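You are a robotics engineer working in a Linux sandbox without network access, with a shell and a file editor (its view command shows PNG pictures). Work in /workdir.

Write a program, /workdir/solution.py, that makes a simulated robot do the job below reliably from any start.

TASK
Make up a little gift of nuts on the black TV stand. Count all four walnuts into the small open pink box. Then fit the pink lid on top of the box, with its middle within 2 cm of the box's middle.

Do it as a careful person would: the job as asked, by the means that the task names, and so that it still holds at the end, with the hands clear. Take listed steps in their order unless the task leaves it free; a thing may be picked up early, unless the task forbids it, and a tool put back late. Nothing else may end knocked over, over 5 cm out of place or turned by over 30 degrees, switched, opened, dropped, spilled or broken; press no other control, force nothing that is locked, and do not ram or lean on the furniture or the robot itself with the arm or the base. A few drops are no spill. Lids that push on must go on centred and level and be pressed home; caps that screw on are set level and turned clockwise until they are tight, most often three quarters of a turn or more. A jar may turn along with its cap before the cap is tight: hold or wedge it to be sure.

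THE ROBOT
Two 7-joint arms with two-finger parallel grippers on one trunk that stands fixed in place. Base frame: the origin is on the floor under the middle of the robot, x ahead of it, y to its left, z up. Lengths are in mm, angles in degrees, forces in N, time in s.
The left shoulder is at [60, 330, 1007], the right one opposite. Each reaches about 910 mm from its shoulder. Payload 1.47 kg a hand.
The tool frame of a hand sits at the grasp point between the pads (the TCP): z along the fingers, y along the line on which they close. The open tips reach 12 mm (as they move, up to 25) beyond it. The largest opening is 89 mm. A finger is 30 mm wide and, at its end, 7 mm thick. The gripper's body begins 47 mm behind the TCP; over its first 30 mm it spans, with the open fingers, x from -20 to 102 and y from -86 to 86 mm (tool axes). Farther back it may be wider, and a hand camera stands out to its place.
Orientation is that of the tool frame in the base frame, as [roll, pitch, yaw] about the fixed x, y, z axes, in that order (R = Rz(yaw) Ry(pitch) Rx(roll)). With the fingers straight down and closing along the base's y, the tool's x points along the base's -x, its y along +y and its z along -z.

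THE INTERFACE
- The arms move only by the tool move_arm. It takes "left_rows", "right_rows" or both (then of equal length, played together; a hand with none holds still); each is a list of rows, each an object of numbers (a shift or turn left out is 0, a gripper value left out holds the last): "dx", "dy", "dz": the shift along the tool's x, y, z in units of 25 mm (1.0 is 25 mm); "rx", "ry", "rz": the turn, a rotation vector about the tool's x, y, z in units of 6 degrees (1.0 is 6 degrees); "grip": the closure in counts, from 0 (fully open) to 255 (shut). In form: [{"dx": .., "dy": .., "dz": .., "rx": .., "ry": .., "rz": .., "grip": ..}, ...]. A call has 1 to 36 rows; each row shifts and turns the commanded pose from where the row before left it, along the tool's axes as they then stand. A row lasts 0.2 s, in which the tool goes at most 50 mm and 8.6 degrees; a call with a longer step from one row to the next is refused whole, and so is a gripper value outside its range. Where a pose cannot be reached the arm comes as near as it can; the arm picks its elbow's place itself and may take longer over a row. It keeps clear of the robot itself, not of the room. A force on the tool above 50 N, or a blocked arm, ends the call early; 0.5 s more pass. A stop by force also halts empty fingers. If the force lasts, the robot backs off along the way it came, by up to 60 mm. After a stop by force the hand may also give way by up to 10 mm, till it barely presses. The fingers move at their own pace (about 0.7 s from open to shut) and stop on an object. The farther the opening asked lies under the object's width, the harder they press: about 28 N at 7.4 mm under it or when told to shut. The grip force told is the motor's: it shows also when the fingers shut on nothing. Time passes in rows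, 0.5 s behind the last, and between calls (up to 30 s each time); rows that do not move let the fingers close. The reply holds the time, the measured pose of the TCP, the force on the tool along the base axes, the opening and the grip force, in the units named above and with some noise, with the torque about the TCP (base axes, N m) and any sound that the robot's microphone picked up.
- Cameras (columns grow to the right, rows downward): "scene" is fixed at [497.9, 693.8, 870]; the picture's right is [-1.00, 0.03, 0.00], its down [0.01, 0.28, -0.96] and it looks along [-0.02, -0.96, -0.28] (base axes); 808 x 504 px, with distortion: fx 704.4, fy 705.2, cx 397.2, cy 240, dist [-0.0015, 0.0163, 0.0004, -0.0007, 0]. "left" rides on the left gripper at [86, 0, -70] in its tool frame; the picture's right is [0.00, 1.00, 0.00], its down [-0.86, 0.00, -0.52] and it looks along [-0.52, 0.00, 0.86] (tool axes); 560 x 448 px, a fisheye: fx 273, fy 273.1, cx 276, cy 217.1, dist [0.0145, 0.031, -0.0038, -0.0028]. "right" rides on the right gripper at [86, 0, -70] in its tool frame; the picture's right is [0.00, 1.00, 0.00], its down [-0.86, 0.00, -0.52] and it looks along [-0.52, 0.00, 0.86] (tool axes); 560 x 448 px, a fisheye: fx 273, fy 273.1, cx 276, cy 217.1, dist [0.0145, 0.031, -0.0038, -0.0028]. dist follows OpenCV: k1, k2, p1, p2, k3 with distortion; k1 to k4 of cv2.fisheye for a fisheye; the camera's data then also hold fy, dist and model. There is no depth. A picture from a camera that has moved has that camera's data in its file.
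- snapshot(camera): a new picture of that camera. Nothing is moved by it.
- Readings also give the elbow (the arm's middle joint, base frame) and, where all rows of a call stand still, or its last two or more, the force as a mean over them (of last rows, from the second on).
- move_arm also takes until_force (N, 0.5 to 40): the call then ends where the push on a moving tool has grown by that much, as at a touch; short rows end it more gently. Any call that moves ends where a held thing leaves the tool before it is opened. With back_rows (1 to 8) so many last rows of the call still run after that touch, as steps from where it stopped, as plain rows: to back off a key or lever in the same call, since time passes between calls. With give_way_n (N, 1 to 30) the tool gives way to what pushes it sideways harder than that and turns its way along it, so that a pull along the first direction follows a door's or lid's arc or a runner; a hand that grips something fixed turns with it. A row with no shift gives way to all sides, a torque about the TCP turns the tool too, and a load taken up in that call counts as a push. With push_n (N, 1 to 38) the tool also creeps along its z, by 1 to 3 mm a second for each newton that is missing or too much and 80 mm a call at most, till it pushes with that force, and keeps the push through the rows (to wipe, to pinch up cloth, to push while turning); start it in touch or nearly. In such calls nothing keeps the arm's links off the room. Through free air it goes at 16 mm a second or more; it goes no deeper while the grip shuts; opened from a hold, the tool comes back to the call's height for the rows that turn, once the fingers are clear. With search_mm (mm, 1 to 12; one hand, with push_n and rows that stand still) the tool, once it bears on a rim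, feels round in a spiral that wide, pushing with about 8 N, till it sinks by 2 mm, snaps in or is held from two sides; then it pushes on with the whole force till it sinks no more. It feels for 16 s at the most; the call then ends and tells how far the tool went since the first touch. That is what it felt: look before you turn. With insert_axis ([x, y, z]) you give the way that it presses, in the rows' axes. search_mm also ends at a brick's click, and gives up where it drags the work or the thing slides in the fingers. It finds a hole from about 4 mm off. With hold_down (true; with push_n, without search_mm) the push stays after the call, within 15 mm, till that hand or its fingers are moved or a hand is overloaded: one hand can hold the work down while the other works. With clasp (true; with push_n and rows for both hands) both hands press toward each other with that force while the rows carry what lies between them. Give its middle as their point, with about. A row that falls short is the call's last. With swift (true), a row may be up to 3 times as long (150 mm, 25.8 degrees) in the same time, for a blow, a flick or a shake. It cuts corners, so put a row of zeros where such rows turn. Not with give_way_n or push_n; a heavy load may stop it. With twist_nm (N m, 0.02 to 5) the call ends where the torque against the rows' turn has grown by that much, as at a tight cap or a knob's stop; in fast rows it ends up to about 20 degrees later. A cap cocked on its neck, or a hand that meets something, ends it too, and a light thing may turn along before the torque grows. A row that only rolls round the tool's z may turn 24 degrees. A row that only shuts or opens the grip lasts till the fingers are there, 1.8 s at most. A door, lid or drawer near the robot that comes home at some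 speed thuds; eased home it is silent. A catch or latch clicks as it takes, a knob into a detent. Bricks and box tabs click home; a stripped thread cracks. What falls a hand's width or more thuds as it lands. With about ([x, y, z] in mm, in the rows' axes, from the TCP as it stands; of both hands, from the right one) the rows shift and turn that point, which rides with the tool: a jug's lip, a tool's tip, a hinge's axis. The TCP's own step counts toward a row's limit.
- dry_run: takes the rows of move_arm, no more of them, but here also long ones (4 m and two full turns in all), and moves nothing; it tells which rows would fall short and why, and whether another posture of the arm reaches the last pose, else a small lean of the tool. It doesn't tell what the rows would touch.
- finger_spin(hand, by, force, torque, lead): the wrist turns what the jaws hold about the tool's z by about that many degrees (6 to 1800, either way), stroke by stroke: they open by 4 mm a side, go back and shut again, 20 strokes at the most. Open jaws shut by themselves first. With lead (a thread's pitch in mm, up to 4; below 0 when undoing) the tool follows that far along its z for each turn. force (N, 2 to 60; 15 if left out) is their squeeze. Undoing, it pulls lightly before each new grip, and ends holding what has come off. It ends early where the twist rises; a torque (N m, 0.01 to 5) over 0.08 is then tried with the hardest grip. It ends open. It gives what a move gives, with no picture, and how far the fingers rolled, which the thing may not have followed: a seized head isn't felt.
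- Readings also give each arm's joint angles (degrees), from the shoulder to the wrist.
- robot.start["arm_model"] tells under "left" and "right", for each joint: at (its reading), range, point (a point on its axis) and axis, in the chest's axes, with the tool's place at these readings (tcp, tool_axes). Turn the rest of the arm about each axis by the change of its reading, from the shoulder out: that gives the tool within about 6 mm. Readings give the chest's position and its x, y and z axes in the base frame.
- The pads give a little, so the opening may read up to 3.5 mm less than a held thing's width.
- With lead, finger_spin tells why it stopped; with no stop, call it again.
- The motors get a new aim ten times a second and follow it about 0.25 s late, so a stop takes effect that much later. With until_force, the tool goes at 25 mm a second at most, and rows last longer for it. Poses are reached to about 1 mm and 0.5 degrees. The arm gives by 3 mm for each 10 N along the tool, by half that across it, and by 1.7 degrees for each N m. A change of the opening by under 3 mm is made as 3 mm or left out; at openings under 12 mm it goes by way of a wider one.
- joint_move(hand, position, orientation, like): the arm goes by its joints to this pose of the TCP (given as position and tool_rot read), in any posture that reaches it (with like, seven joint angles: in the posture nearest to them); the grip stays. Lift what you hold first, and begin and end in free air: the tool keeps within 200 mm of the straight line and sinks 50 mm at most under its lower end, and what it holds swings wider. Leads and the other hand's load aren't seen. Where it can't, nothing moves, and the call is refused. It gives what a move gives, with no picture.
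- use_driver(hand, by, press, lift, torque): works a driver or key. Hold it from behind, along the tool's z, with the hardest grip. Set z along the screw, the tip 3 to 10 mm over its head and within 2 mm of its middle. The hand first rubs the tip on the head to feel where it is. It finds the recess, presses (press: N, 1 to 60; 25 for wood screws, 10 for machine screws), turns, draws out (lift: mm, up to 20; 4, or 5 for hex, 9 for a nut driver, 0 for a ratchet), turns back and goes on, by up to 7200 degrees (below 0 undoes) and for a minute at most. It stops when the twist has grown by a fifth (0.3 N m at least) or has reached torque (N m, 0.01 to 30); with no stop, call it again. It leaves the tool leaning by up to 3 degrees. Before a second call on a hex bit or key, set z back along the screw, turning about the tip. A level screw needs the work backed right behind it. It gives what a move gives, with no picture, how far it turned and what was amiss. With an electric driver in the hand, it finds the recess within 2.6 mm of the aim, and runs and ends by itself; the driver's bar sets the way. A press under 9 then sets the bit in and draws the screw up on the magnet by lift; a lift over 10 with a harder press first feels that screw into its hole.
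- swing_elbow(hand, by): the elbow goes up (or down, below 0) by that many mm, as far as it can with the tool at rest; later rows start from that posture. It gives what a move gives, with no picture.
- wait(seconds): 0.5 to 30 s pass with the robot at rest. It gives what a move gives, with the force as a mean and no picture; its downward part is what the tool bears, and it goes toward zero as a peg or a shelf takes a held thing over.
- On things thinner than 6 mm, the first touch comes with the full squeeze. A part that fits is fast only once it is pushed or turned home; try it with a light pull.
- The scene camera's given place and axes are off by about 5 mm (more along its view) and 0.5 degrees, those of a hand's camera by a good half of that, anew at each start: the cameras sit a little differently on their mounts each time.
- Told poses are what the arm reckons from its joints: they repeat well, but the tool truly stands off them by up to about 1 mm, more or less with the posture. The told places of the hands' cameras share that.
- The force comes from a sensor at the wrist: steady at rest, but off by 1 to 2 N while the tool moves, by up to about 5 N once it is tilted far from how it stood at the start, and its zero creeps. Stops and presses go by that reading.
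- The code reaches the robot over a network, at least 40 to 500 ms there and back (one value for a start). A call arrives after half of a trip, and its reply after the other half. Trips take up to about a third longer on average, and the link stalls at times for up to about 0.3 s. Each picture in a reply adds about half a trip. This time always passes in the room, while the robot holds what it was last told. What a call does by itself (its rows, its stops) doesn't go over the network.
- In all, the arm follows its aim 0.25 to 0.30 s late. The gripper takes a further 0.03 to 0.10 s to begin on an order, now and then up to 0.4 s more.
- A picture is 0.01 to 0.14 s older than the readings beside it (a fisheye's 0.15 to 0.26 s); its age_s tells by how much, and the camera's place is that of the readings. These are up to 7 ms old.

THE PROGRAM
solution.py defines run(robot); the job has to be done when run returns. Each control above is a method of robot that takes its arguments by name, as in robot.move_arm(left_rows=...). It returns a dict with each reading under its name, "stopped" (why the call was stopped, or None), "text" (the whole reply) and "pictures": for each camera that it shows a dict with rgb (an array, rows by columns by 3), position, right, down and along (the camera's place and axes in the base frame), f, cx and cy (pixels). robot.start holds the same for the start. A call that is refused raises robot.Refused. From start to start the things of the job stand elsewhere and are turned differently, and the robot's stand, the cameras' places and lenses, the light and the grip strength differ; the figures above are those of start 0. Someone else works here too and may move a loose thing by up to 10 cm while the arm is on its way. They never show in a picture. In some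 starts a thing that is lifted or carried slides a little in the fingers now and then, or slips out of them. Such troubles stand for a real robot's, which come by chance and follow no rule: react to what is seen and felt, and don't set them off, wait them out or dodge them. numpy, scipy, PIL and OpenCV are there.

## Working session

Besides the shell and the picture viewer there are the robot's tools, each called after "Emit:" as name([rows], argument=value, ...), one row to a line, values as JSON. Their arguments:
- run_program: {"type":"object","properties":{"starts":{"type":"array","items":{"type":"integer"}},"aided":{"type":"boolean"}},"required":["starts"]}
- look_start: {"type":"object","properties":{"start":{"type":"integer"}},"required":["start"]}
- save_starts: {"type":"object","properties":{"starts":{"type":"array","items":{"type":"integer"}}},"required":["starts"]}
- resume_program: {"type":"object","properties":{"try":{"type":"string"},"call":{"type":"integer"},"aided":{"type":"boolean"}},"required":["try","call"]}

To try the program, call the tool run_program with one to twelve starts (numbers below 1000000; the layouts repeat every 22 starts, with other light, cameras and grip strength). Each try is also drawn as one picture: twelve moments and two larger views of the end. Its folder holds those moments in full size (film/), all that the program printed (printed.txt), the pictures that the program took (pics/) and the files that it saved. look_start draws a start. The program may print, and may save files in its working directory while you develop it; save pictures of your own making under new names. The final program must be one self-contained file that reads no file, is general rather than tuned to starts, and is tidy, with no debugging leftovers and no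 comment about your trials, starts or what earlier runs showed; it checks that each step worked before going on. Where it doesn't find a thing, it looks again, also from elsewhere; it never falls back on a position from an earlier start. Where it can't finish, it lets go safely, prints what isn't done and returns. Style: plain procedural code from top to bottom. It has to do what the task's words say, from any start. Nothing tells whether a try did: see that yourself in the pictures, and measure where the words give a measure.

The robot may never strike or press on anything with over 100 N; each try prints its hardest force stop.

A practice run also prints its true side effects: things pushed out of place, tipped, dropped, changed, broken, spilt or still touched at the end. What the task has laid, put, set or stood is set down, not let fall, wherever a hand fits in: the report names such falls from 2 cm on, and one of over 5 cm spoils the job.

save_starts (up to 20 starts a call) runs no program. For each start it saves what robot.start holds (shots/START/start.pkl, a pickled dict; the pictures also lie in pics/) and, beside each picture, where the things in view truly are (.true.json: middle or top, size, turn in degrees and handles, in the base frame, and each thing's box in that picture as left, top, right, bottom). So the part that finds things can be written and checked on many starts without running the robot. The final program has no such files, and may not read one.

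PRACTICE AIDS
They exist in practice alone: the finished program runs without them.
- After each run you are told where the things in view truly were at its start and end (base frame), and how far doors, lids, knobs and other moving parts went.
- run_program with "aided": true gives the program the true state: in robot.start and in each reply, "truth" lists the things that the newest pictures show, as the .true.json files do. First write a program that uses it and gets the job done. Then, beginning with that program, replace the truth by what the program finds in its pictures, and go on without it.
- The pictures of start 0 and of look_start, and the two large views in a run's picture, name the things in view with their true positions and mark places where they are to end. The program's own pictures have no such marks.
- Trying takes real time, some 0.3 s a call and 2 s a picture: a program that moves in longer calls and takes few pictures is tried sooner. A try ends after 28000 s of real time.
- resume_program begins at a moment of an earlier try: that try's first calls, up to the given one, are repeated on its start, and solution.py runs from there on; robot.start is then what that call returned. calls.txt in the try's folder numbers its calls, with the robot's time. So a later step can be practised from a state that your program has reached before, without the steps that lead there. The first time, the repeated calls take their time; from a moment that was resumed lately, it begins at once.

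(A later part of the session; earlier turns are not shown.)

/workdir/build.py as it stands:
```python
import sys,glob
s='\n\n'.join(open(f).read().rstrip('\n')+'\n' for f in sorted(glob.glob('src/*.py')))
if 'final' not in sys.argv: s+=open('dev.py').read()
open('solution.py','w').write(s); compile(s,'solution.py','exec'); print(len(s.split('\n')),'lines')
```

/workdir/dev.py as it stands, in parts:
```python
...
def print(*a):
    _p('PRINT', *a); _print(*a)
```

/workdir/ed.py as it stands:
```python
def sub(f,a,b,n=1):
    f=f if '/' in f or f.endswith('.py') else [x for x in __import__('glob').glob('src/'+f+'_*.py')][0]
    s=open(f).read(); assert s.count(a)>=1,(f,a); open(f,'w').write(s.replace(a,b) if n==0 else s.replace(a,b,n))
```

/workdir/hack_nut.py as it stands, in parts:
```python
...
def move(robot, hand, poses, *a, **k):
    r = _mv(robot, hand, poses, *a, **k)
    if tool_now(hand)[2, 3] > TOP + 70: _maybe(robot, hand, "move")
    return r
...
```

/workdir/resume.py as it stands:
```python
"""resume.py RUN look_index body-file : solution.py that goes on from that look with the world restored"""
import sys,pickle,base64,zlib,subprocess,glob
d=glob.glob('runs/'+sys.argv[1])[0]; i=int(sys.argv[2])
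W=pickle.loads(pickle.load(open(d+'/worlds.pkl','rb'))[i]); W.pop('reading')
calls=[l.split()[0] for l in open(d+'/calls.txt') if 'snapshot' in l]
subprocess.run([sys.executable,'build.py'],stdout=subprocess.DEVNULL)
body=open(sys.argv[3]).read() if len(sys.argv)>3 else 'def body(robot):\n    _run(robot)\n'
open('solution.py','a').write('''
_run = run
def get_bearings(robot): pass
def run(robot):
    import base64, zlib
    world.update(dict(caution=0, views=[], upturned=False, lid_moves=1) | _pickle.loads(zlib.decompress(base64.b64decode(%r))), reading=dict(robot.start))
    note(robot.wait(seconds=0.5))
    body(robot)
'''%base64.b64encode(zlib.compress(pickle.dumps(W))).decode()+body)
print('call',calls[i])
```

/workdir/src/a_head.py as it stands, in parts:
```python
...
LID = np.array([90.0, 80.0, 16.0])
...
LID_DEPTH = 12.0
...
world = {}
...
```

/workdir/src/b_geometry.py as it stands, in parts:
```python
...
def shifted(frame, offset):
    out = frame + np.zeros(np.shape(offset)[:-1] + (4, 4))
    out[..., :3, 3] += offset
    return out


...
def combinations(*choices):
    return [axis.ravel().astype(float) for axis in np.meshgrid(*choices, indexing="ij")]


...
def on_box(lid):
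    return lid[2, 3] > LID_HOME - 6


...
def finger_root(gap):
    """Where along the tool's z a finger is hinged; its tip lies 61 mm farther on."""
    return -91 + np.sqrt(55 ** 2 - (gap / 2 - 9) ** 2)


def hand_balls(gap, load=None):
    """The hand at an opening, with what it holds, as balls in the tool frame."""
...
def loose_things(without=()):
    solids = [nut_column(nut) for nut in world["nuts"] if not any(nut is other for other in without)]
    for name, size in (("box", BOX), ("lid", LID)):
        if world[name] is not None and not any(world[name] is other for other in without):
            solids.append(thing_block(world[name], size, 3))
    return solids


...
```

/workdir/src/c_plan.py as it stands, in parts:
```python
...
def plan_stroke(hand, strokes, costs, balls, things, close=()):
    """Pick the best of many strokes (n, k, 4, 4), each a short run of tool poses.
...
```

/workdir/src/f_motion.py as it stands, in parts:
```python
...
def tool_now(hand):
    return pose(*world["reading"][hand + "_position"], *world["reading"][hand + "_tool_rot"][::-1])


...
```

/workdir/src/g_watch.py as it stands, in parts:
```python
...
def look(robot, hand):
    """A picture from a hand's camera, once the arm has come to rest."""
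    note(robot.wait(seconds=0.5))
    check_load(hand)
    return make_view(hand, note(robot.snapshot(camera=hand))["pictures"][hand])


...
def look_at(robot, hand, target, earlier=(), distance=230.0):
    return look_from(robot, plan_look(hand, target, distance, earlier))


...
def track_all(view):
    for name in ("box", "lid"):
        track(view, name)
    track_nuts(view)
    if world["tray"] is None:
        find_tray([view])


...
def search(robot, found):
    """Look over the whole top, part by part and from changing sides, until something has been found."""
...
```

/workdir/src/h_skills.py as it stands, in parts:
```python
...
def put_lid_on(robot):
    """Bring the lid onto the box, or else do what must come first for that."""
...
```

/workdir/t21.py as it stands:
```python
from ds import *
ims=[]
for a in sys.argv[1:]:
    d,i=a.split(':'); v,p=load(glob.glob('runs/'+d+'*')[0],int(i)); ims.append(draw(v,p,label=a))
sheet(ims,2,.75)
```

```bash
cd /workdir && cat src/d_vision.py src/e_things.py
```

```text
# ---------------------------------------------------------------- cameras

def make_view(name, picture):
    """A picture with its camera, its colour maps and a mask of what the robot itself does not hide."""
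    frame = np.eye(4)
    axes = np.array([picture["right"], picture["down"], picture["along"]], float)
    frame[:3, :3] = Rotation.from_matrix(axes.T).as_matrix()
    frame[:3, 3] = picture["position"]
    rgb = cv2.GaussianBlur(np.asarray(picture["rgb"], np.float32), (0, 0), 0.7)
    some = rgb[::3, ::3].reshape(-1, 3)
    grey = some[(some.max(1) < 245) & (some.max(1) > 60) & (some.min(1) > 0.72 * some.max(1))]
    rgb /= np.median(grey / grey.mean(1, keepdims=True), 0)
    red, green, blue = np.moveaxis(rgb, -1, 0)
    view = {"name": name, "frame": frame, "rgb": rgb, "fisheye": picture["model"] == "fisheye",
            "focal": np.array([picture["f"], picture["fy"]], float), "dist": np.array(picture["dist"], float),
            "centre": np.array([picture["cx"], picture["cy"]], float)}
    view["tool"] = tool_now(name) if name in HANDS else None
    hue = (green - blue) / np.maximum(red - np.minimum(green, blue), 1)
    pink = (red > 1.35 * green + 6) & (red > 1.15 * blue) & (hue < 0.06)
    brightest = np.percentile((red - green)[pink], 90) if pink.any() else 0
    view["pink"] = pink & (red - green > max(22, 0.33 * brightest))
    view["brown"] = (red > 1.42 * blue + 4) & (hue > 0.25) & (hue < 0.72)
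    view["tan"] = view["brown"] & (red > 24)
    view["purple"] = (blue > 1.45 * green + 6) & (red > 1.12 * green) & (blue > red)
    view["free"] = free_mask(view)
    return view


def camera_frame(view, mount=None):
    if view["name"] not in HANDS:
        return view["frame"]
    return view["frame"] @ pose(*(world[view["name"]]["mount"] if mount is None else mount))


def project(view, points, mount=None):
    """Pixels of points (..., 3); points behind the camera land outside the picture."""
    frame = camera_frame(view, mount)
    local = (np.asarray(points, float) - frame[:3, 3]) @ frame[:3, :3]
    k = view["dist"]
    if view["fisheye"]:
        off = norm(local[..., :2]) + 1e-9
        angle = np.minimum(np.arctan2(off, local[..., 2]), 1.6)
        flat = local[..., :2] * (angle * np.polyval([k[3], k[2], k[1], k[0], 1], angle ** 2) / off)[..., None]
    else:
        flat = np.clip(local[..., :2] / np.maximum(local[..., 2:], 1e-3), -1.2, 1.2)
        squared = (flat ** 2).sum(-1, keepdims=True)
        tangent = np.array([k[3], k[2]])
        flat = (flat * (np.polyval([k[4], k[1], k[0], 1], squared) + 2 * (flat @ tangent)[..., None])
                + tangent * squared)
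    return view["centre"] + view["focal"] * flat


def sight_lines(view, pixels):
    """Unit directions of the rays through pixels (n, 2)."""
    pixels = np.asarray(pixels, float).reshape(-1, 1, 2)
    matrix = np.diag([*view["focal"], 1.0])
    matrix[:2, 2] = view["centre"]
    undistort = cv2.fisheye.undistortPoints if view["fisheye"] else cv2.undistortPoints
    flat = undistort(pixels, matrix, view["dist"][:4 if view["fisheye"] else 5]).reshape(-1, 2)
    rays = np.column_stack([flat, np.ones(len(flat))]) @ camera_frame(view)[:3, :3].T
    return rays / norm(rays)[:, None]


def at_height(eye, ray, height):
    return eye + ray * (height - eye[2]) / min(ray[2], -1e-3)


def sample(image, pixels):
    """The image's values at pixels (..., 2), zero outside it."""
    flat = np.reshape(pixels, (-1, 2)).astype(np.float32)
    grid = np.vstack([flat, np.zeros((1024 - len(flat) % 1024, 2), np.float32)]).reshape(-1, 1024, 2)
    values = cv2.remap(np.asarray(image, np.float32), grid, None, cv2.INTER_LINEAR)
    return values.reshape(-1, *image.shape[2:])[:len(flat)].reshape(np.shape(pixels)[:-1] + image.shape[2:])


def free_mask(view):
    free = np.ones(view["rgb"].shape[:2], np.uint8)
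    if view["fisheye"]:
        rows, columns = np.indices(free.shape)
        free[np.hypot(columns - view["centre"][0], rows - view["centre"][1]) > 1.05 * view["focal"][0]] = 0
    eye = camera_frame(view)[:3, 3]
    ring = np.linspace(0, 2 * np.pi, 12, endpoint=False)[:, None]
    for hand in HANDS:
        links, tool, _, _ = forward(hand, joints_now(hand)[None])
        balls = hand_balls(gap_now(hand), world[hand]["load"])
        centres = np.vstack([arm_balls(hand, links)[0], apply(tool[0], balls[:, :3])])
        for centre, radius in zip(centres, np.concatenate([ARM_BALLS[:, 4], balls[:, 3]]) + 4):
            way = centre - eye
            if norm(way) > 1.2 * radius and way @ view["frame"][:3, 2] > 0:
                across = np.linalg.svd(way[None])[2][1:] * radius / np.sqrt(1 - (radius / norm(way)) ** 2)
                outline = project(view, centre + np.cos(ring) * across[0] + np.sin(ring) * across[1])
                cv2.fillPoly(free, [outline.astype(np.int32)], 0)
    return free


# ---------------------------------------------------------------- finding the furniture

def match_outline(views, height, outline, headings, middle, span, step):
    """Where a level outline best follows the pictures' edges. Returns its pose and a score."""
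    half = int(norm(outline).max() / step) + 3
    reach_px = int(span / step)
    ticks = np.arange(-half - reach_px, half + reach_px + 1) * step
    x, y = np.meshgrid(middle[0] + ticks, middle[1] + ticks)
    plane = np.stack([x, y, 0 * x + height], -1)
    edges = np.zeros(x.shape + (2,), np.float32)
    for view in views:
        pixels = project(view, plane)
        light = cv2.GaussianBlur(np.log(sample(view["rgb"], pixels).max(-1) + 12), (0, 0), 1.1)
        slope = cv2.Sobel(light, cv2.CV_32F, 1, 0) + 1j * cv2.Sobel(light, cv2.CV_32F, 0, 1)
        line = slope ** 2 / (np.abs(slope) + 1e-6) / (np.abs(slope) + 0.4)
        free = cv2.erode((sample(view["free"], pixels) > 0.99).astype(np.uint8), np.ones((7, 7)))
        edges += np.dstack([line.real, line.imag]) * free[..., None]
    best = (-np.inf, None)
    for angle in headings:
        corners = outline @ pose(yaw=angle)[:2, :2].T / step + half
        pattern = np.zeros((2 * half + 1, 2 * half + 1, 2), np.float32)
        for first, second in zip(corners, np.roll(corners, -1, 0)):
            across = 2 * np.arctan2(*(second - first)[::-1]) + np.pi
            ends = [tuple(np.round(16 * corner).astype(int).tolist()) for corner in (first, second)]
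            cv2.line(pattern, *ends, (np.cos(across), np.sin(across)), 1, cv2.LINE_8, 4)
        scores = cv2.matchTemplate(edges, pattern, cv2.TM_CCORR) / (pattern ** 2).sum()
        _, score, _, (i, j) = cv2.minMaxLoc(scores)
        if score > best[0]:
            best = (score, pose(middle[0] + (i - reach_px) * step, middle[1] + (j - reach_px) * step, 0, angle))
    return best[1], best[0]


def refine_stand(views, rough):
    turns, middle = heading(rough) + np.arange(-3, 3.1, 0.25), apply(rough, [STAND_MIDDLE])[0]
    frame, score = match_outline(views, TOP, STAND_OUTLINE - STAND_MIDDLE[:2], turns, middle, 20, 2.0)
    return frame @ pose(*-STAND_MIDDLE), score


def find_stand(views):
    frame, _ = match_outline(views, TOP, STAND_OUTLINE - STAND_MIDDLE[:2], np.arange(-90, 90, 2.0), (600, 0), 600, 7.0)
    return refine_stand(views, frame @ pose(*-STAND_MIDDLE))


def find_bowl(views):
    turn = np.linspace(0, 2 * np.pi, 48, endpoint=False)
    circle = (BOWL_RADIUS - 2) * np.stack([np.cos(turn), np.sin(turn)], 1)
    frame, _ = match_outline(views, BOWL_RIM, circle, [0], apply(world["stand"], [STAND_MIDDLE])[0], 380, 4.0)
    frame, score = match_outline(views, BOWL_RIM, circle, [0], frame[:2, 3], 12, 2.0)
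    return frame[:3, 3], score


def find_ball(views):
    """The paperweight, or None if no picture shows it."""
    found = []
    for view in views:
        count, _, stats, middles = cv2.connectedComponentsWithStats(view["purple"].astype(np.uint8))
        for i in np.flatnonzero(stats[1:count, cv2.CC_STAT_AREA] > 80) + 1:
            eye = camera_frame(view)[:3, 3]
            point = at_height(eye, sight_lines(view, middles[i])[0], TOP + 31)
            whole = np.pi * (BALL_RADIUS * view["focal"][0] / norm(point - eye)) ** 2
            if inside_stand(point) > 0:
                found.append((min(stats[i, cv2.CC_STAT_AREA] / whole, 0.9) / norm(point - eye), point))
    return max(found, key=lambda item: item[0])[1] if found else None


# ---------------------------------------------------------------- finding box, lid and walnuts

def block_edges(size, count):
    """Points along a block's edges, with each edge's direction and the normals of its two faces."""
    points, along, first, second = [], [], [], []
    for axis in range(3):
        for one, two in zip(*combinations((-1, 1), (-1, 1))):
            way, face, other = np.roll(np.eye(3), -axis, 0) * [[1], [one], [two]]
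            for share in np.linspace(-0.42, 0.42, max(2, round(count * size[axis] / 80))):
                points.append((way * share + (face + other) / 2) * size + (0, 0, size[2] / 2))
                along.append(way)
                first.append(face)
                second.append(other)
    return np.array(points), np.array(along), np.array(first), np.array(second)


def rim_edges(count):
    """The inner edges of the box's rim, in the form of block_edges."""
    points, along, first, second = block_edges(BOX - (2 * WALL, 2 * WALL, 0), count)
    top = points[:, 2] > BOX[2] - 1
    inward = -(first + second)[top] * (1, 1, 0)
    return points[top], along[top], 0 * inward + (0, 0, 1), inward


def hits_block(frames, size, eye, points):
    """Whether the rays from the eye through points (m, 3), given in each block's frame, meet the block."""
    eye = apply(inverse(frames), [eye])
    way = points - eye + 1e-9
    low = (np.array([-0.5, -0.5, 0]) * size - eye) / way
    high = (np.array([0.5, 0.5, 1]) * size - eye) / way
    return np.minimum(low, high).max(-1) < np.maximum(low, high).min(-1)


def without_block(view, frame, size):
    """The view with a block's silhouette masked out."""
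    if frame is None:
        return view
    pixels = project(view, apply(frame @ pose(z=-3), block_edges(size + 6, 12)[0]))
    return dict(view, free=cv2.fillConvexPoly(view["free"].copy(), cv2.convexHull(pixels.astype(np.int32)), 0))


def silhouette_scores(views, frames, size):
    """How well blocks at the given poses explain the pink in the pictures, and how much of them is in view."""
    points, _, first, second = block_edges(size, 4)
    x, y = combinations((-0.25, 0.25), (-0.25, 0.25))
    inner = np.vstack([points - 3 * (first + second), np.stack([x, y, 0 * x + 1], 1) * size])
    outer = points + 5 * (first + second)
    score, seen = np.zeros(len(frames)), np.zeros(len(frames))
    for view in views:
        eye = camera_frame(view)[:3, 3]
        vote = np.dstack([(2 * view["pink"] - 1) * view["free"], view["free"]])
        beside = ~hits_block(frames, size + (4, 4, 2), eye, outer)
        lit = np.ones((len(frames), len(inner)), bool)
        if size is BOX:
            lit &= ~hits_block(shifted(frames, (0, 0, BOX[2])), BOX * (0.9, 0.9, 0.01), eye, inner - (0, 0, BOX[2]))
            lit |= np.abs(inner[:, 2] - BOX[2] + 3) < 1
        within, around = ((sample(vote, project(view, apply(frames, spots))) * used[..., None]).sum(1)
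                          / np.maximum(used.sum(1), 1)[:, None] for spots, used in ((inner, lit), (outer, beside)))
        score += (within[:, 0] - around[:, 0]) / 2
        seen += (within[:, 1] + around[:, 1]) / 2
    return score, seen


def search_block(views, size, height):
    """Search the whole stand for the box or lid. Returns its rough pose, or None, and a score."""
    x, y = combinations(np.arange(0, 370, 8), np.arange(-412, 413, 8))
    spots = apply(world["stand"], np.stack([x, y, 0 * x + height], 1))
    ring = apply(pose(yaw=np.arange(0, 360, 30)), [(34, 0, size[2] - 3)])[:, 0]
    votes = sum(sample(view["pink"] * view["free"], project(view, spots[:, None] + ring)).mean(1) for view in views)
    spots = spots[(votes > max(0.2, 0.6 * votes.max())) & (inside_stand(spots) > 10)]
    if not len(spots):
        return None, 0.0
    frames = pose(*spots.T[:, :, None], np.arange(0, 180, 15)).reshape(-1, 4, 4)
    scores, _ = silhouette_scores(views, frames, size)
    frames = frames[np.argsort(-scores)[:12]]
    for step in (4, 2):
        x, y, yaw = combinations((-step, 0, step), (-step, 0, step), (-1.2 * step, 0, 1.2 * step))
        frames = (frames[:, None] @ pose(x, y, 0, yaw)).reshape(-1, 4, 4)
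        scores, seen = silhouette_scores(views, frames, size)
        frames = frames[np.argsort(-scores)[:6]]
    best = np.argmax(scores)
    return (frames[0], scores[best]) if scores[best] > max(0.25, 0.4 * seen[best]) else (None, 0.0)


def search_box_and_lid(views):
    """Both are the same pink, so each is sought first in turn and the better pair is kept."""
    pairs = []
    for sizes in ((BOX, LID), (LID, BOX)):
        first, first_score = search_block(views, sizes[0], TOP)
        second, second_score = search_block([without_block(view, first, sizes[0]) for view in views], sizes[1], TOP)
        pairs.append((first_score + second_score, (first, second) if sizes[0] is BOX else (second, first)))
    return max(pairs, key=lambda pair: pair[0])[1]


def trace_outline(view, frame, size, span, mount):
    """Find the block's outline near where it is expected.

    Returns points of the block, the pixels found for them, the normals there, whether each was found,
    and the number of the edge that each belongs to (-1 where it need not show).
    """
    edges = zip(block_edges(size, 22), rim_edges(22)) if size is BOX else zip(block_edges(size, 22))
    points, along, first, second = map(np.vstack, edges)
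    to_eye = apply(inverse(frame), [camera_frame(view, mount)[:3, 3]]) - points
    outline = ((first * to_eye).sum(1) > 0) != ((second * to_eye).sum(1) > 0)
    points, along, outward, to_eye = points[outline], along[outline], (first + second)[outline], to_eye[outline]
    pixels, ahead, outside = (project(view, apply(frame, points + step), mount) for step in (0, along, outward))
    normals = (ahead - pixels)[:, ::-1] * (1, -1)
    normals *= (np.sign((normals * (outside - pixels)).sum(1)) / (norm(normals) + 1e-9))[:, None]
    steps = np.arange(-span - 2, span + 2.1, 0.5)
    lines = pixels[:, None] + normals[:, None] * steps[:, None]
    shown = sample(view["free"], lines).min(1) > 0.5
    chroma = sample(view["rgb"][..., 0] - view["rgb"][..., 1], lines)
    drop = chroma[:, :-6] - chroma[:, 6:]
    rows, peak = np.arange(len(points)), drop[:, 1:-1].argmax(1) + 1
    before, top, after = (drop[rows, peak + k] for k in (-1, 0, 1))
    offset = steps[peak + 3] + 0.25 * np.clip((after - before) / (2 * top - before - after + 1e-6), -1, 1)
    found = pixels + normals * offset[:, None]
    good = (shown & (top > 0.3 * chroma[rows, peak]) & (top > 10) & (top >= np.maximum(before, after))
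            & (sample(view["pink"], found - 2 * normals) > 0.3))
    inner = (outward * points)[:, :2].sum(1) < 0
    if size is BOX:  # label and reflection may hide the lower edges; the inner rim stands out only from above
        shown &= (points[:, 2] > size[2] - 1) & (~inner | (to_eye[:, 2] > 0.7 * norm(to_eye[:, :2])))
    return points, found, normals, good, np.where(shown, (outward + 1) @ (1, 3, 9) + 27 * inner, -1)


def fit_block(views, frame, size, freedom, mount_freedom=1e-3):
    """Refine a block's pose on its outline in one hand's pictures.

    freedom gives how far it may be off in x, y, z, yaw, pitch and roll. Returns the pose, the camera's mount
    correction, the doubt that remains about the block's place, and the shares of the whole outline and of its
    worst edge that agree with the pictures.
    """
    mount = world[views[0]["name"]]["mount"]
    spread = np.concatenate([freedom, mount_freedom * np.array([3.0, 3.0, 3.0, 0.35, 0.35, 0.35])])
    guess = np.zeros(12)

    def misses(values, traces):
        change = values * spread
        moved = frame @ pose(*change[:6])
        return [((project(view, apply(moved, points), mount + change[6:]) - found) * normals).sum(1) * good
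                for view, (points, found, normals, good, _) in zip(views, traces)]

    def costs(values, traces, scale):
        return np.concatenate([scale * np.arcsinh(np.concatenate(misses(values, traces)) / scale), values])

    for span in (14, 8, 4, 3):
        change = guess * spread
        traces = [trace_outline(view, frame @ pose(*change[:6]), size, span, mount + change[6:]) for view in views]
        result = least_squares(costs, guess, args=(traces, span / 6), max_nfev=15)
        guess = result.x
    agreeing = [(good & (np.abs(miss) < 1.5))[edges == edge]
                for miss, (_, _, _, good, edges) in zip(misses(guess, traces), traces) for edge in set(edges) - {-1}]
    doubt = np.sqrt(np.diag(np.linalg.inv(result.jac.T @ result.jac)))[:3] * spread[:3]
    return {"pose": frame @ pose(*(guess * spread)[:6]), "mount": mount + (guess * spread)[6:], "doubt": doubt.max(),
            "share": sum(map(np.sum, agreeing)) / max(sum(map(len, agreeing)), 25),
            "worst": min((edge.mean() for edge in agreeing if len(edge) > 6), default=0)}


def shows_hollow(view, lid):
    """Whether the lid lies upside down: then the light drops sharply just inside its edges."""
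    points, _, first, second = block_edges(LID, 10)
    top = points[:, 2] > LID[2] - 1
    lines = points[top, None] - ((first + second)[top] * (1, 1, 0))[:, None] * np.arange(1, 12.1, 0.5)[:, None]
    pixels = project(view, apply(lid, lines))
    light = np.log(sample(view["rgb"][..., 0], pixels) + 8)
    drops = (np.maximum.accumulate(light, 1) - light).max(1) * (sample(view["free"], pixels).min(1) > 0.5)
    return bool(np.percentile(drops, 70) > 0.17)


def nut_rays(view):
    """Rays to the walnuts that a picture shows on the stand, each with how much of a whole walnut it shows."""
    eye = camera_frame(view)[:3, 3]
    edge = np.vstack([np.linspace(a, b, 30) for a, b in zip(STAND_OUTLINE, np.roll(STAND_OUTLINE, -1, 0))])
    edge = apply(world["stand"], np.column_stack([edge, np.full(len(edge), TOP)]))
    region = cv2.fillPoly(np.zeros_like(view["free"]), [project(view, edge).astype(np.int32)], 1)
    mask = cv2.morphologyEx((view["tan"] * region).astype(np.uint8), cv2.MORPH_CLOSE, np.ones((3, 3)))
    depth = cv2.distanceTransform(mask, cv2.DIST_L2, 5)
    pixels = np.stack([columns, rows], 1)
    discs = []
    while depth.max() > 3 and len(discs) < 12:
        _, inner, _, middle = cv2.minMaxLoc(depth)
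        point = at_height(eye, sight_lines(view, middle)[0], NUT_LEVELS[0])
        radius = view["focal"][0] * 16 / norm(point - eye)
        if 0.5 * radius < inner < 1.6 * radius:
            discs.append((middle, radius))
        cv2.circle(depth, middle, int(max(1.45 * min(radius, 1.3 * inner), inner) + 1), 0, -1)
    found = []
    for middle, radius in discs:
        distance = norm(pixels - middle)
        nearest = np.min([norm(pixels - other) for other, _ in discs], 0)
        own = pixels[(distance < 1.5 * radius) & (distance <= nearest)]
        found.append((sight_lines(view, own.mean(0))[0], len(own) / (np.pi * radius ** 2)))
    return found


def nut_share(view, seat):
    """How much of the place between the fingertips shows a walnut's colour."""
    x, y = combinations(np.linspace(-8, 8, 7), np.linspace(-8, 8, 7))
    points = apply(view["tool"], [seat]) + np.stack([x, y], 1) @ view["frame"][:3, :2].T
    return sample(view["brown"], project(view, points)).mean()


def through_opening(eye, ray):
    if world["box"] is None:
        return False
    local = apply(inverse(world["box"]), [at_height(eye, ray, RIM)])[0]
    return bool((np.abs(local[:2]) < BOX[:2] / 2).all())
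```

```bash
cd /workdir && cat > t35.py <<'E'
import glob,re
for f in sorted(glob.glob('runs/*/log.txt')):
    L=open(f).read().split('\n')
    for i,l in enumerate(L):
        if '> drag_lid' in l:
            blk=[]
            for m in L[i+1:i+45]:
                blk.append(m)
                if '> drag_lid' in m or 'set_gap 0' in m or 'set_gap 89 ' in m and any('set_gap 36' in b for b in blk): break
            k=[j for j,m in enumerate(blk) if 'set_gap 36' in m]
            if not k: continue
            k=k[0]
            before=[m for m in L[:i+1+k] if 'track lid True' in m][-1]
            after=[m for m in blk[k:] if 'track lid' in m]
            mv=[m for m in blk[k:] if '= move' in m]
            g=lambda m:re.search(r'\(([^)]*)\)',m).group(1)
            print(f.split('/')[1],'| before',g(before)[:22],'| tool',g(mv[1]) if len(mv)>1 else '', '->',g(mv[2]) if len(mv)>2 else '', re.search(r'F \[.*?\]',mv[2]).group(0) if len(mv)>2 else '','| after',[('T ' if 'True' in a else 'F ')+g(a)[:26] for a in after][:2])
E
python t35.py | sed 's/460.0 | //g' | cut -c1-260
```

```text
010_start3 | before 531.4 322.0 y7 | tool 531.9 321.7 500.6 | y147.5 p0.0 r-179.7 -> 508.8 322.2 500.4 | y147.5 p0.5 r179.6 F [1.5, -0.3, 5.4] | after ['T 505.8 323.8 y72.6 ', 'T 505.6 324.2 y72.6 ']
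011_start0 | before 707.2 23.5 y-1 | tool 707.2 24.8 505.2 | y-53.5 p-35.1 r179.9 -> 631.9 71.9 505.1 | y-53.6 p-34.9 r-179.7 F [1.4, -0.2, 4.1] | after ['F 635.2 74.4 y-143.9', 'T 606.1 86.2 y36.6 p']
012_start10 | before 687.6 -48.5 y1 | tool 683.0 -41.6 504.5 | y-51.8 p-25.0 r179.9 -> 606.4 -39.9 504.5 | y-51.9 p-25.2 r-179.6 F [1.3, 0.3, 4.3] | after ['T 610.8 -45.5 y113.5', 'T 610.3 -45.4 y113.9']
012_start7 | before 720.9 174.4 y5 | tool 719.8 174.6 496.7 | y10.4 p-35.0 r180.0 -> 719.0 174.0 538.5 | y10.4 p-35.0 r179.9 F [-0.7, -1.0, 0.3] | after []
012_start8 | before 625.1 107.8 y1 | tool 625.9 107.2 500.5 | y-139.0 p-0.1 r-180.0 -> 626.0 83.6 500.5 | y-109.1 p0.2 r-179.9 F [0.5, 1.8, 5.3] | after ['T 622.2 86.1 y113.7 ', 'T 621.6 85.9 y114.0 ']
013_start10 | before 687.9 -48.6 y1 | tool 682.0 -40.3 504.6 | y-51.9 p-25.3 r-179.9 -> 632.1 -18.0 504.4 | y-51.9 p-24.9 r-180.0 F [0.7, -0.7, 3.4] | after ['T 639.6 -25.4 y113.3', 'T 639.1 -25.6 y113.5']
013_start16 | before 603.9 156.5 y5 | tool 609.7 149.8 504.0 | y128.1 p15.3 r-179.7 -> 582.5 122.3 503.7 | y112.6 p14.8 r179.9 F [0.8, -0.7, 4.0] | after ['T 583.7 135.1 y42.2 ']
017_start104 | before 602.8 156.3 y5 | tool 609.0 148.8 503.2 | y127.6 p15.0 r-179.9 -> 582.8 122.6 503.1 | y112.7 p14.8 r179.6 F [0.2, -0.1, 4.7] | after ['T 581.5 135.8 y42.4 ']
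017_start110 | before 706.6 27.0 y36 | tool 709.3 24.0 504.3 | y-54.0 p-25.0 r180.0 -> 634.5 71.0 504.2 | y-53.4 p-25.2 r-179.9 F [1.2, -1.1, 2.6] | after ['T 632.4 73.3 y36.7 p', 'F 632.4 73.3 y36.7 p']
017_start135 | before 531.7 321.0 y7 | tool 531.9 320.5 500.5 | y162.5 p0.0 r179.9 -> 510.1 321.4 500.3 | y162.4 p0.2 r-179.9 F [2.2, -0.3, 4.3] | after ['T 508.1 321.6 y72.6 ', 'T 507.6 322.2 y72.4 ']
017_start139 | before 721.2 174.6 y5 | tool 721.0 174.6 504.4 | y10.8 p-35.3 r179.9 -> 647.3 174.3 504.3 | y10.7 p-35.2 r-180.0 F [2.1, 1.2, 2.1] | after ['T 646.8 175.2 y55.1 ', 'T 646.5 174.8 y55.6 ']
026_start1 | before 671.6 185.2 y1 | tool 675.9 183.4 504.6 | y-26.9 p-24.6 r179.9 -> 652.9 158.4 504.5 | y-26.4 p-25.4 r-179.9 F [0.8, 0.7, 3.8] | after ['T 647.8 159.6 y138.2', 'T 648.2 158.9 y138.2']
029_start201 | before 543.0 262.9 y6 | tool 542.4 263.7 500.2 | y158.9 p0.1 r-179.9 -> 520.3 262.6 500.2 | y158.9 p-0.2 r179.7 F [1.1, 0.0, 2.5] | after ['T 519.5 262.5 y69.1 ', 'T 519.5 263.6 y69.0 ']
029_start205 | before 721.2 174.6 y5 | tool 721.7 174.4 504.9 | y25.3 p-34.9 r180.0 -> 621.7 148.8 504.8 | y10.5 p-35.2 r180.0 F [0.6, 1.1, 4.6] | after ['T 623.8 148.9 y41.0 ', 'T 623.0 147.8 y42.0 ']
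029_start206 | before 619.6 78.0 y10 | tool 620.1 77.6 500.6 | y-4.5 p0.1 r-180.0 -> 619.9 77.0 500.7 | y-64.2 p-0.2 r180.0 F [-0.4, -0.9, 5.8] | after ['F 619.7 78.5 y40.5 p', 'T 614.9 86.1 y97.3 p']
029_start206 | before 614.6 85.0 y97 | tool 615.1 84.8 500.6 | y97.6 p0.0 r179.9 -> 615.2 84.8 500.6 | y37.2 p-0.1 r180.0 F [0.8, 0.1, 3.8] | after ['F 614.9 86.1 y37.3 p', 'T 612.7 89.3 y95.6 p']
029_start206 | before 612.5 88.3 y95 | tool 613.7 88.3 500.9 | y95.8 p-0.1 r180.0 -> 611.8 87.4 500.6 | y35.7 p0.1 r179.9 F [-2.7, -0.5, 7.1] | after ['F 612.7 89.3 y35.6 p', 'T 614.7 91.1 y93.8 p']
029_start206 | before 614.6 90.1 y93 | tool 614.9 90.2 500.8 | y108.4 p-0.1 r-179.7 -> 615.5 89.6 500.6 | y48.9 p0.0 r180.0 F [-1.3, -0.5, 5.1] | after ['F 614.7 91.1 y33.8 p', 'T 614.7 95.6 y92.2 p']
029_start208 | before 686.7 -48.6 y1 | tool 681.1 -40.6 504.3 | y-51.8 p-24.9 r179.9 -> 631.5 -16.9 504.5 | y-51.9 p-25.1 r-180.0 F [1.1, -0.3, 2.0] | after ['T 639.7 -25.1 y113.3', 'T 639.3 -25.2 y113.5']
```

View /workdir/runs/029_start206/film.png

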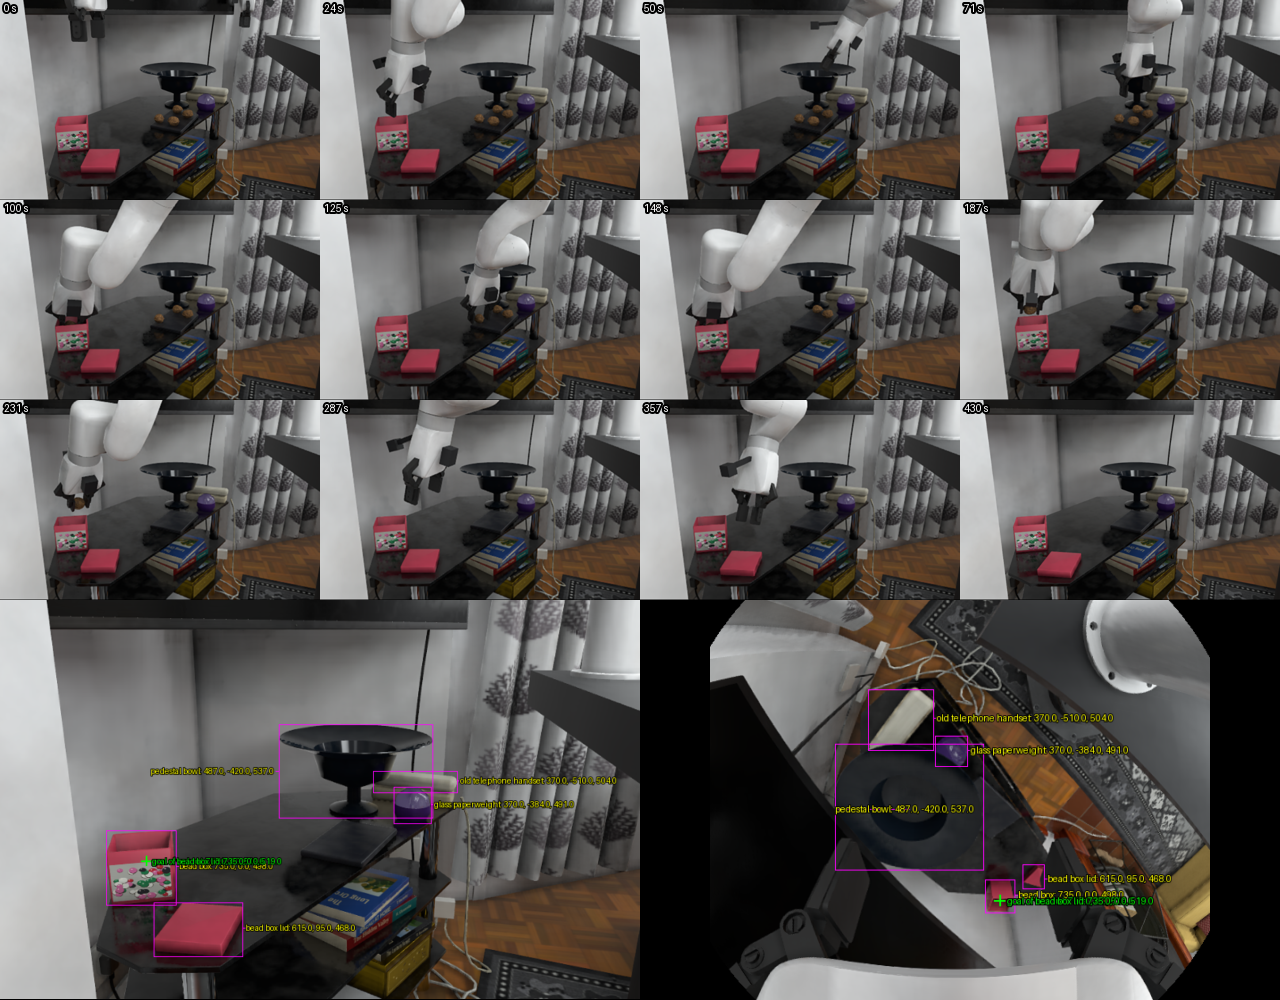

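```bash
cd /workdir && python - <<'E'
from ed import sub
sub('c','''    yaw, tilt, offset = combinations(np.arange(0, 360, 15), (0, 15, 25, 35, 45, 55, -15), (0, -14))
    corner = np.stack([-16 * np.sign(tilt), 0 * tilt, 0 * tilt + finger_root(36) + 61], 1)
    face = LID[2] - LID_DEPTH * world["upturned"]
''','''    yaw, tilt, offset = combinations(np.arange(0, 360, 15), (0, 15, 25, 35, 45, 55, -15), (0, -14))
    face, gap = (LID[2] - LID_DEPTH, 36) if world["upturned"] else (LID[2], 62)
    corner = np.stack([-16 * np.sign(tilt), 0 * tilt, 0 * tilt + finger_root(gap) + 61], 1)
''')
sub('c','''    return plan_stroke(hand, strokes, costs, hand_balls(36), loose_things([world["lid"]]))
''','''    plan = plan_stroke(hand, strokes, costs, hand_balls(gap), loose_things([world["lid"]]))
    return plan and dict(plan, gap=gap)
''')
sub('h','''"draw the lid nearer", 36)''','''"draw the lid nearer", plan["gap"])''')
sub('h','''rise - 2.5)), 5)''','''rise - 3.5)), 5)''')
sub('h','''        move(robot, hand, [shifted(tool_now(hand), (0, 0, 42))], 12)
    track_all(look(robot, hand))
''','''        move(robot, hand, [shifted(tool_now(hand), (0, 0, 42))], 12)
    track_all(look_at(robot, hand, world["lid"][:3, 3]))
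''')
E
cat > body1.py <<'E'
def body(robot):
    for _ in range(3):
        try:
            put_lid_on(robot)
        except Trouble as t:
            print(t)
        if world["lid"] is not None and on_box(world["lid"]): break
E
python resume.py 029_start206 28 body1.py
```

```text
call 169
```

```bash
cd /workdir && grep -n "PRINT" runs/029_start209/log.txt runs/029_start211/log.txt | cut -c1-150; awk '/missed the walnut/{f=1} {a[NR]=$0} END{}' runs/029_start209/log.txt; grep -n -B16 "Setback: the fingers missed" runs/029_start209/log.txt | cut -c1-230
```

```text
runs/029_start209/log.txt:107: 152.2 PRINT Setback: the fingers missed the walnut.
runs/029_start209/log.txt:125: 164.3 PRINT Setback: the fingers missed the walnut.
runs/029_start209/log.txt:137: 174.5 PRINT Setback: a walnut is not where it was.
runs/029_start209/log.txt:308: 374.9 PRINT Done: the walnuts are in the box and the lid is pressed home.
runs/029_start211/log.txt:164: 215.7 PRINT Setback: the lid is not where it was.
runs/029_start211/log.txt:359: 440.1 PRINT Setback: the lid does not go home.
runs/029_start211/log.txt:494: 599.2 PRINT Done: the walnuts are in the box and the lid is pressed home.
91- 130.4   > pick_nut [ 606.3 -370.8  474.8] seat [ 0.  -0.  17.9] right cost 16 end (604.9 -373.4 492.5 | y-60.0 p5.0 r-172.0)
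92- 130.4     > approach pick up a walnut right cost 16 end (604.9 -373.4 492.5 | y-60.0 p5.0 r-172.0)
93- 130.4       = plan_route right legs 4 room 27 
94- 141.9     = set_gap 52 -> 52.1 
95- 142.9     = look #13 (599.2 -384.6 581.5 | y-60.0 p5.2 r-172.0) 
96- 142.9     = track box False (522.6 125.6 460.0 | y17.2 p-0.0 r-0.0) 
97- 142.9     = track lid False (455.7 233.6 460.0 | y14.5 p-0.0 r-0.0) 
98- 142.9     = track_nuts [547.1 -75.9 475.2] [584.4  -8.4 475.1] [615.  -82.9 475. ] [ 606.  -370.7  474.9] [ 577.3 -346.3  474.6] inbox 0 
99- 146.2     = move True 5 want [ 604.6 -373.2  492.5] at (601.7 -378.8 537.5 | y-60.0 p4.9 r-171.7) F [0.4, 0.7, 0.3] gap 52.1 stopped in row 8 (right hand): the force on the tool changed by as much as was asked; the  
100- 147.3     = look #14 (601.7 -379.2 537.4 | y-60.0 p4.9 r-171.8) 
101- 147.3     = nut_share 0.82 
102- 148.8     = set_gap 0 -> 0.0 
103- 151.0     = set_gap 52 -> 51.7 
104- 152.2     = move False  want [ 598.8 -384.1  581.5] at (596.6 -384.2 576.4 | y-60.1 p5.3 r-172.2) F [0.4, 0.1, 0.1] gap 51.7  
105- 152.2   ! pick_nut Trouble('the fingers missed the walnut')
106- 152.2 ! shift_next_nut Trouble('the fingers missed the walnut')
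107: 152.2 PRINT Setback: the fingers missed the walnut.
--
109- 152.2   > pick_nut [ 577.3 -346.3  474.6] seat [ 3.6 -0.  17.9] right cost 11 end (574.9 -347.1 492.7 | y-60.0 p10.0 r-172.0)
110- 152.2     > approach pick up a walnut right cost 11 end (574.9 -347.1 492.7 | y-60.0 p10.0 r-172.0)
111- 152.2       = plan_route right legs 1 room 30 
112- 155.0     = set_gap 52 -> 51.7 
113- 156.0     = look #15 (572.4 -363.3 580.8 | y-60.0 p9.9 r-171.8) 
114- 156.0     = track box False (522.6 125.6 460.0 | y17.2 p-0.0 r-0.0) 
115- 156.0     = track lid False (455.7 233.6 460.0 | y14.5 p-0.0 r-0.0) 
116- 156.0     = track_nuts [547.1 -75.9 475.2] [584.4  -8.4 475.1] [615.1 -82.8 475.2] [ 577.3 -346.3  474.6] inbox 0 
117- 159.2     = move True 5 want [ 574.9 -347.1  492.7] at (573.5 -357.8 538.4 | y-60.0 p10.0 r-171.8) F [-0.6, -0.2, 2.3] gap 52.1 stopped in row 8 (right hand): the force on the tool changed by as much as was asked; the  
118- 160.2     = look #16 (573.4 -357.8 538.3 | y-60.0 p10.0 r-171.9) 
119- 160.2     = nut_share 0.92 
120- 161.9     = set_gap 0 -> 0.0 
121- 163.1     = set_gap 52 -> 51.7 
122- 164.3     = move False  want [ 572.3 -363.5  580.8] at (572.0 -363.6 579.8 | y-60.0 p10.3 r-171.9) F [0.1, 0.4, 0.0] gap 51.7  
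123- 164.3   ! pick_nut Trouble('the fingers missed the walnut')
124- 164.3 ! shift_next_nut Trouble('the fingers missed the walnut')
125: 164.3 PRINT Setback: the fingers missed the walnut.
```

Emit:
resume_program(try="029_start206", call=169)

```text
start 206: the program ran to its end; ended at 382 s after 59 calls; force stops 0; side effects: none; picture: runs/030_start206/film.png
truly, at the start (base frame, mm): walnut middle [470.0, -290.0, 487.0], turned 180.0 degrees; bead box middle [731.0, -1.0, 498.0], turned -157.0 degrees; walnut middle [430.0, -240.0, 487.0], turned 180.0 degrees; walnut middle [520.0, -184.0, 487.0], turned -80.0 degrees; walnut middle [470.0, -170.0, 487.0], turned 180.0 degrees; bead box lid middle [619.0, 78.0, 468.0], turned -80.0 degrees; old telephone handset middle [370.0, -510.0, 504.0], turned -102.0 degrees; slim telephone middle [370.0, -510.0, 475.0], turned -102.0 degrees; glass paperweight middle [370.0, -384.0, 491.0], turned -114.0 degrees; pedestal bowl middle [487.0, -420.0, 537.0], turned -114.0 degrees
truly, at the end (base frame, mm): bead box middle [735.0, -6.0, 498.0], turned -157.0 degrees; walnut middle [747.0, 17.0, 479.0], turned 152.0 degrees; bead box lid middle [733.0, -6.0, 536.0], turned -157.0 degrees; tablet case middle [470.0, -226.0, 466.0], turned -106.0 degrees; old telephone handset middle [370.0, -510.0, 504.0], turned -102.0 degrees; router plug middle [938.0, -50.0, 200.0], turned -90.0 degrees; pedestal bowl middle [487.0, -420.0, 537.0], turned -114.0 degrees; book middle [473.0, -304.0, 335.0], turned -22.0 degrees; glass paperweight middle [370.0, -384.0, 491.0], turned -114.0 degrees
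truly, parts that move: disc tray slides from 0 (shut) to 135 (open) mm: 0 at the start, 0 to 0 on the way, 0 at the end
```

```bash
cd /workdir && sed -n '1,4p;60,90p;126,150p' runs/029_start209/log.txt | cut -c1-300; python t21.py 029_start209:10 029_start209:11 029_start209:13 029_start209:14
```

```text
   0.0   = track_nuts [505.5 -21.7 487. ] [537.3 -72.9 487. ] [570.8  -8.1 487. ] [598.6 -77.4 487. ] inbox 0 
   0.0   = track_nuts [507.6 -23.8 487. ] [540.1 -75.2 487. ] [575.  -10.2 487. ] [602.4 -81.1 487. ] [ 588.8 -350.   487. ] [ 573.  -323.2  487. ] inbox 0 
   0.0 = get_bearings stand (474.9 -26.1 0.0 | y14.5 p0.0 r0.0) bowl [ 717. -164.    0.] ball [ 588.6 -223.2  491. ] box (519.1 130.2 460.0 | y19.8 p0.0 r0.0) lid (453.3 240.9 460.0 | y17.4 p0.0 r0.0) tray (604.5 -195.9 460.0 | y108.0 p0.0 r0.0) nuts [507.6 -23.8 487. ] [540.1 -75.2 487. ] [575.  -1
   0.0 > shift_next_nut 
  84.0     = look #8 (519.9 141.1 519.6 | y-73.0 p-0.1 r180.0) 
  84.0     = track box True (522.9 127.9 460.0 | y16.9 p-0.0 r-0.0) 
  85.2     = set_gap 39 -> 39.5 
  87.2     = move False  want [518.9 140.8 590.4] at (518.1 140.7 590.2 | y-73.1 p-0.1 r-179.9) F [0.2, 0.1, 0.0] gap 39.1  
  88.3     = set_gap 16 -> 16.3 
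  89.4   = look #9 (518.1 140.6 590.3 | y-73.1 p-0.1 r-179.9) 
  89.4   = track box True (523.3 126.4 460.0 | y17.3 p-0.0 r-0.0) 
  89.4   = track lid False (456.5 238.7 460.0 | y14.3 p-0.0 r-0.0) 
  89.4   = track_nuts [547.1 -75.9 475. ] [584.4  -8.4 475.1] [615.  -82.9 475. ] [ 606.3 -370.8  474.8] [ 576.7 -346.8  474.5] inbox 1 
  89.4 > shift_next_nut 
  89.4     > calibrate right
  89.4       > approach have a look right cost 9 end (495.8 149.5 606.3 | y-40.0 p-30.0 r180.0)
  89.4         = plan_route left legs 4 room 8 
 102.3         = set_gap 89 -> 88.5 
 102.3         = plan_route right legs 4 room 53 
 111.4       = look #10 (495.6 148.3 606.1 | y-40.0 p-29.8 r-179.9) 
 111.4       = track box True (522.0 125.7 460.0 | y17.2 p-0.0 r-0.0) 
 111.4       = track lid True (458.1 237.3 460.0 | y14.8 p-0.0 r-0.0) 
 111.4       > approach have a look right cost 18 end (509.0 136.6 611.4 | y140.0 p0.0 r180.0)
 111.4         = plan_route right legs 1 room 35 
 120.9       = look #11 (509.2 136.5 611.7 | y140.1 p0.1 r-179.9) 
 120.9       = track box True (519.3 129.0 460.0 | y17.3 p-0.0 r-0.0) 
 120.9       = track lid True (458.1 237.3 460.0 | y14.8 p-0.0 r-0.0) 
 120.9       > approach have a look right cost 22 end (510.8 114.3 611.4 | y-120.0 p0.0 r180.0)
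 120.9         = plan_route right legs 4 room 27 
 130.4       = look #12 (511.0 113.9 611.2 | y-120.1 p0.0 r179.9) 
 130.4       = track box True (519.2 122.6 460.0 | y17.5 p-0.0 r-0.0) 
 130.4       = track lid True (455.7 233.6 460.0 | y14.5 p-0.0 r-0.0) 
 130.4       = fit_block 3 views share 0.94 worst 0.67 doubt 0.07 
 130.4   = calibrate mount [-0.69, 0.4, 9.72, 0.09, 0.06, 0.41] box (522.6 125.6 460.0 | y17.2 p-0.0 r-0.0)  [1.6s]
 130.4 > shift_next_nut 
 164.3 > shift_next_nut 
 164.3   > pick_nut [584.4  -8.4 475.1] seat [ 0.  -0.  16.4] right cost 10 end (580.4 -6.9 490.9 | y160.0 p15.0 r180.0)
 164.3     > approach pick up a walnut right cost 10 end (580.4 -6.9 490.9 | y160.0 p15.0 r180.0)
 164.3       = plan_route right legs 4 room 29 
 173.4     = set_gap 52 -> 51.7 
 174.5     = look #17 (562.2 -0.5 578.5 | y160.0 p15.2 r180.0) 
 174.5     = track box False (522.6 125.6 460.0 | y17.2 p-0.0 r-0.0) 
 174.5     = track lid False (455.7 233.6 460.0 | y14.5 p-0.0 r-0.0) 
 174.5     = track_nuts [552.7 -81.  487.7] [587.  -15.4 487.5] [615.3 -83.5 475.9] inbox 1 
 174.5   ! pick_nut Trouble('a walnut is not where it was')
 174.5 ! shift_next_nut Trouble('a walnut is not where it was')
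 174.5 PRINT Setback: a walnut is not where it was.
 174.5 > shift_next_nut 
 174.5   > pick_nut [552.7 -81.  487.7] seat [ 3.9 -0.  16.4] right cost 13 end (547.9 -80.1 503.9 | y170.0 p30.0 r180.0)
 174.5     > approach pick up a walnut right cost 13 end (547.9 -80.1 503.9 | y170.0 p30.0 r180.0)
 174.5       = plan_route right legs 1 room 40 
 179.4     = set_gap 52 -> 51.7 
 180.5     = look #18 (511.0 -74.0 583.6 | y169.9 p30.1 r-179.9) 
 180.5     = track box False (522.6 125.6 460.0 | y17.2 p-0.0 r-0.0) 
 180.5     = track lid False (455.7 233.6 460.0 | y14.5 p-0.0 r-0.0) 
 180.5     = track_nuts [552.9 -80.7 488.1] [586.8 -15.6 487.5] [612.2 -84.7 487.1] inbox 0 
 184.8     = move False 5 want [548.1 -79.9 504.2] at (547.9 -79.4 504.4 | y170.1 p30.0 r179.7) F [-0.8, 0.5, 0.3] gap 51.7  
 185.9     = look #19 (547.9 -79.7 504.4 | y170.1 p30.0 r179.7) 
 185.9     = nut_share 1.00 
 187.2     = set_gap 0 -> 33.1 
```

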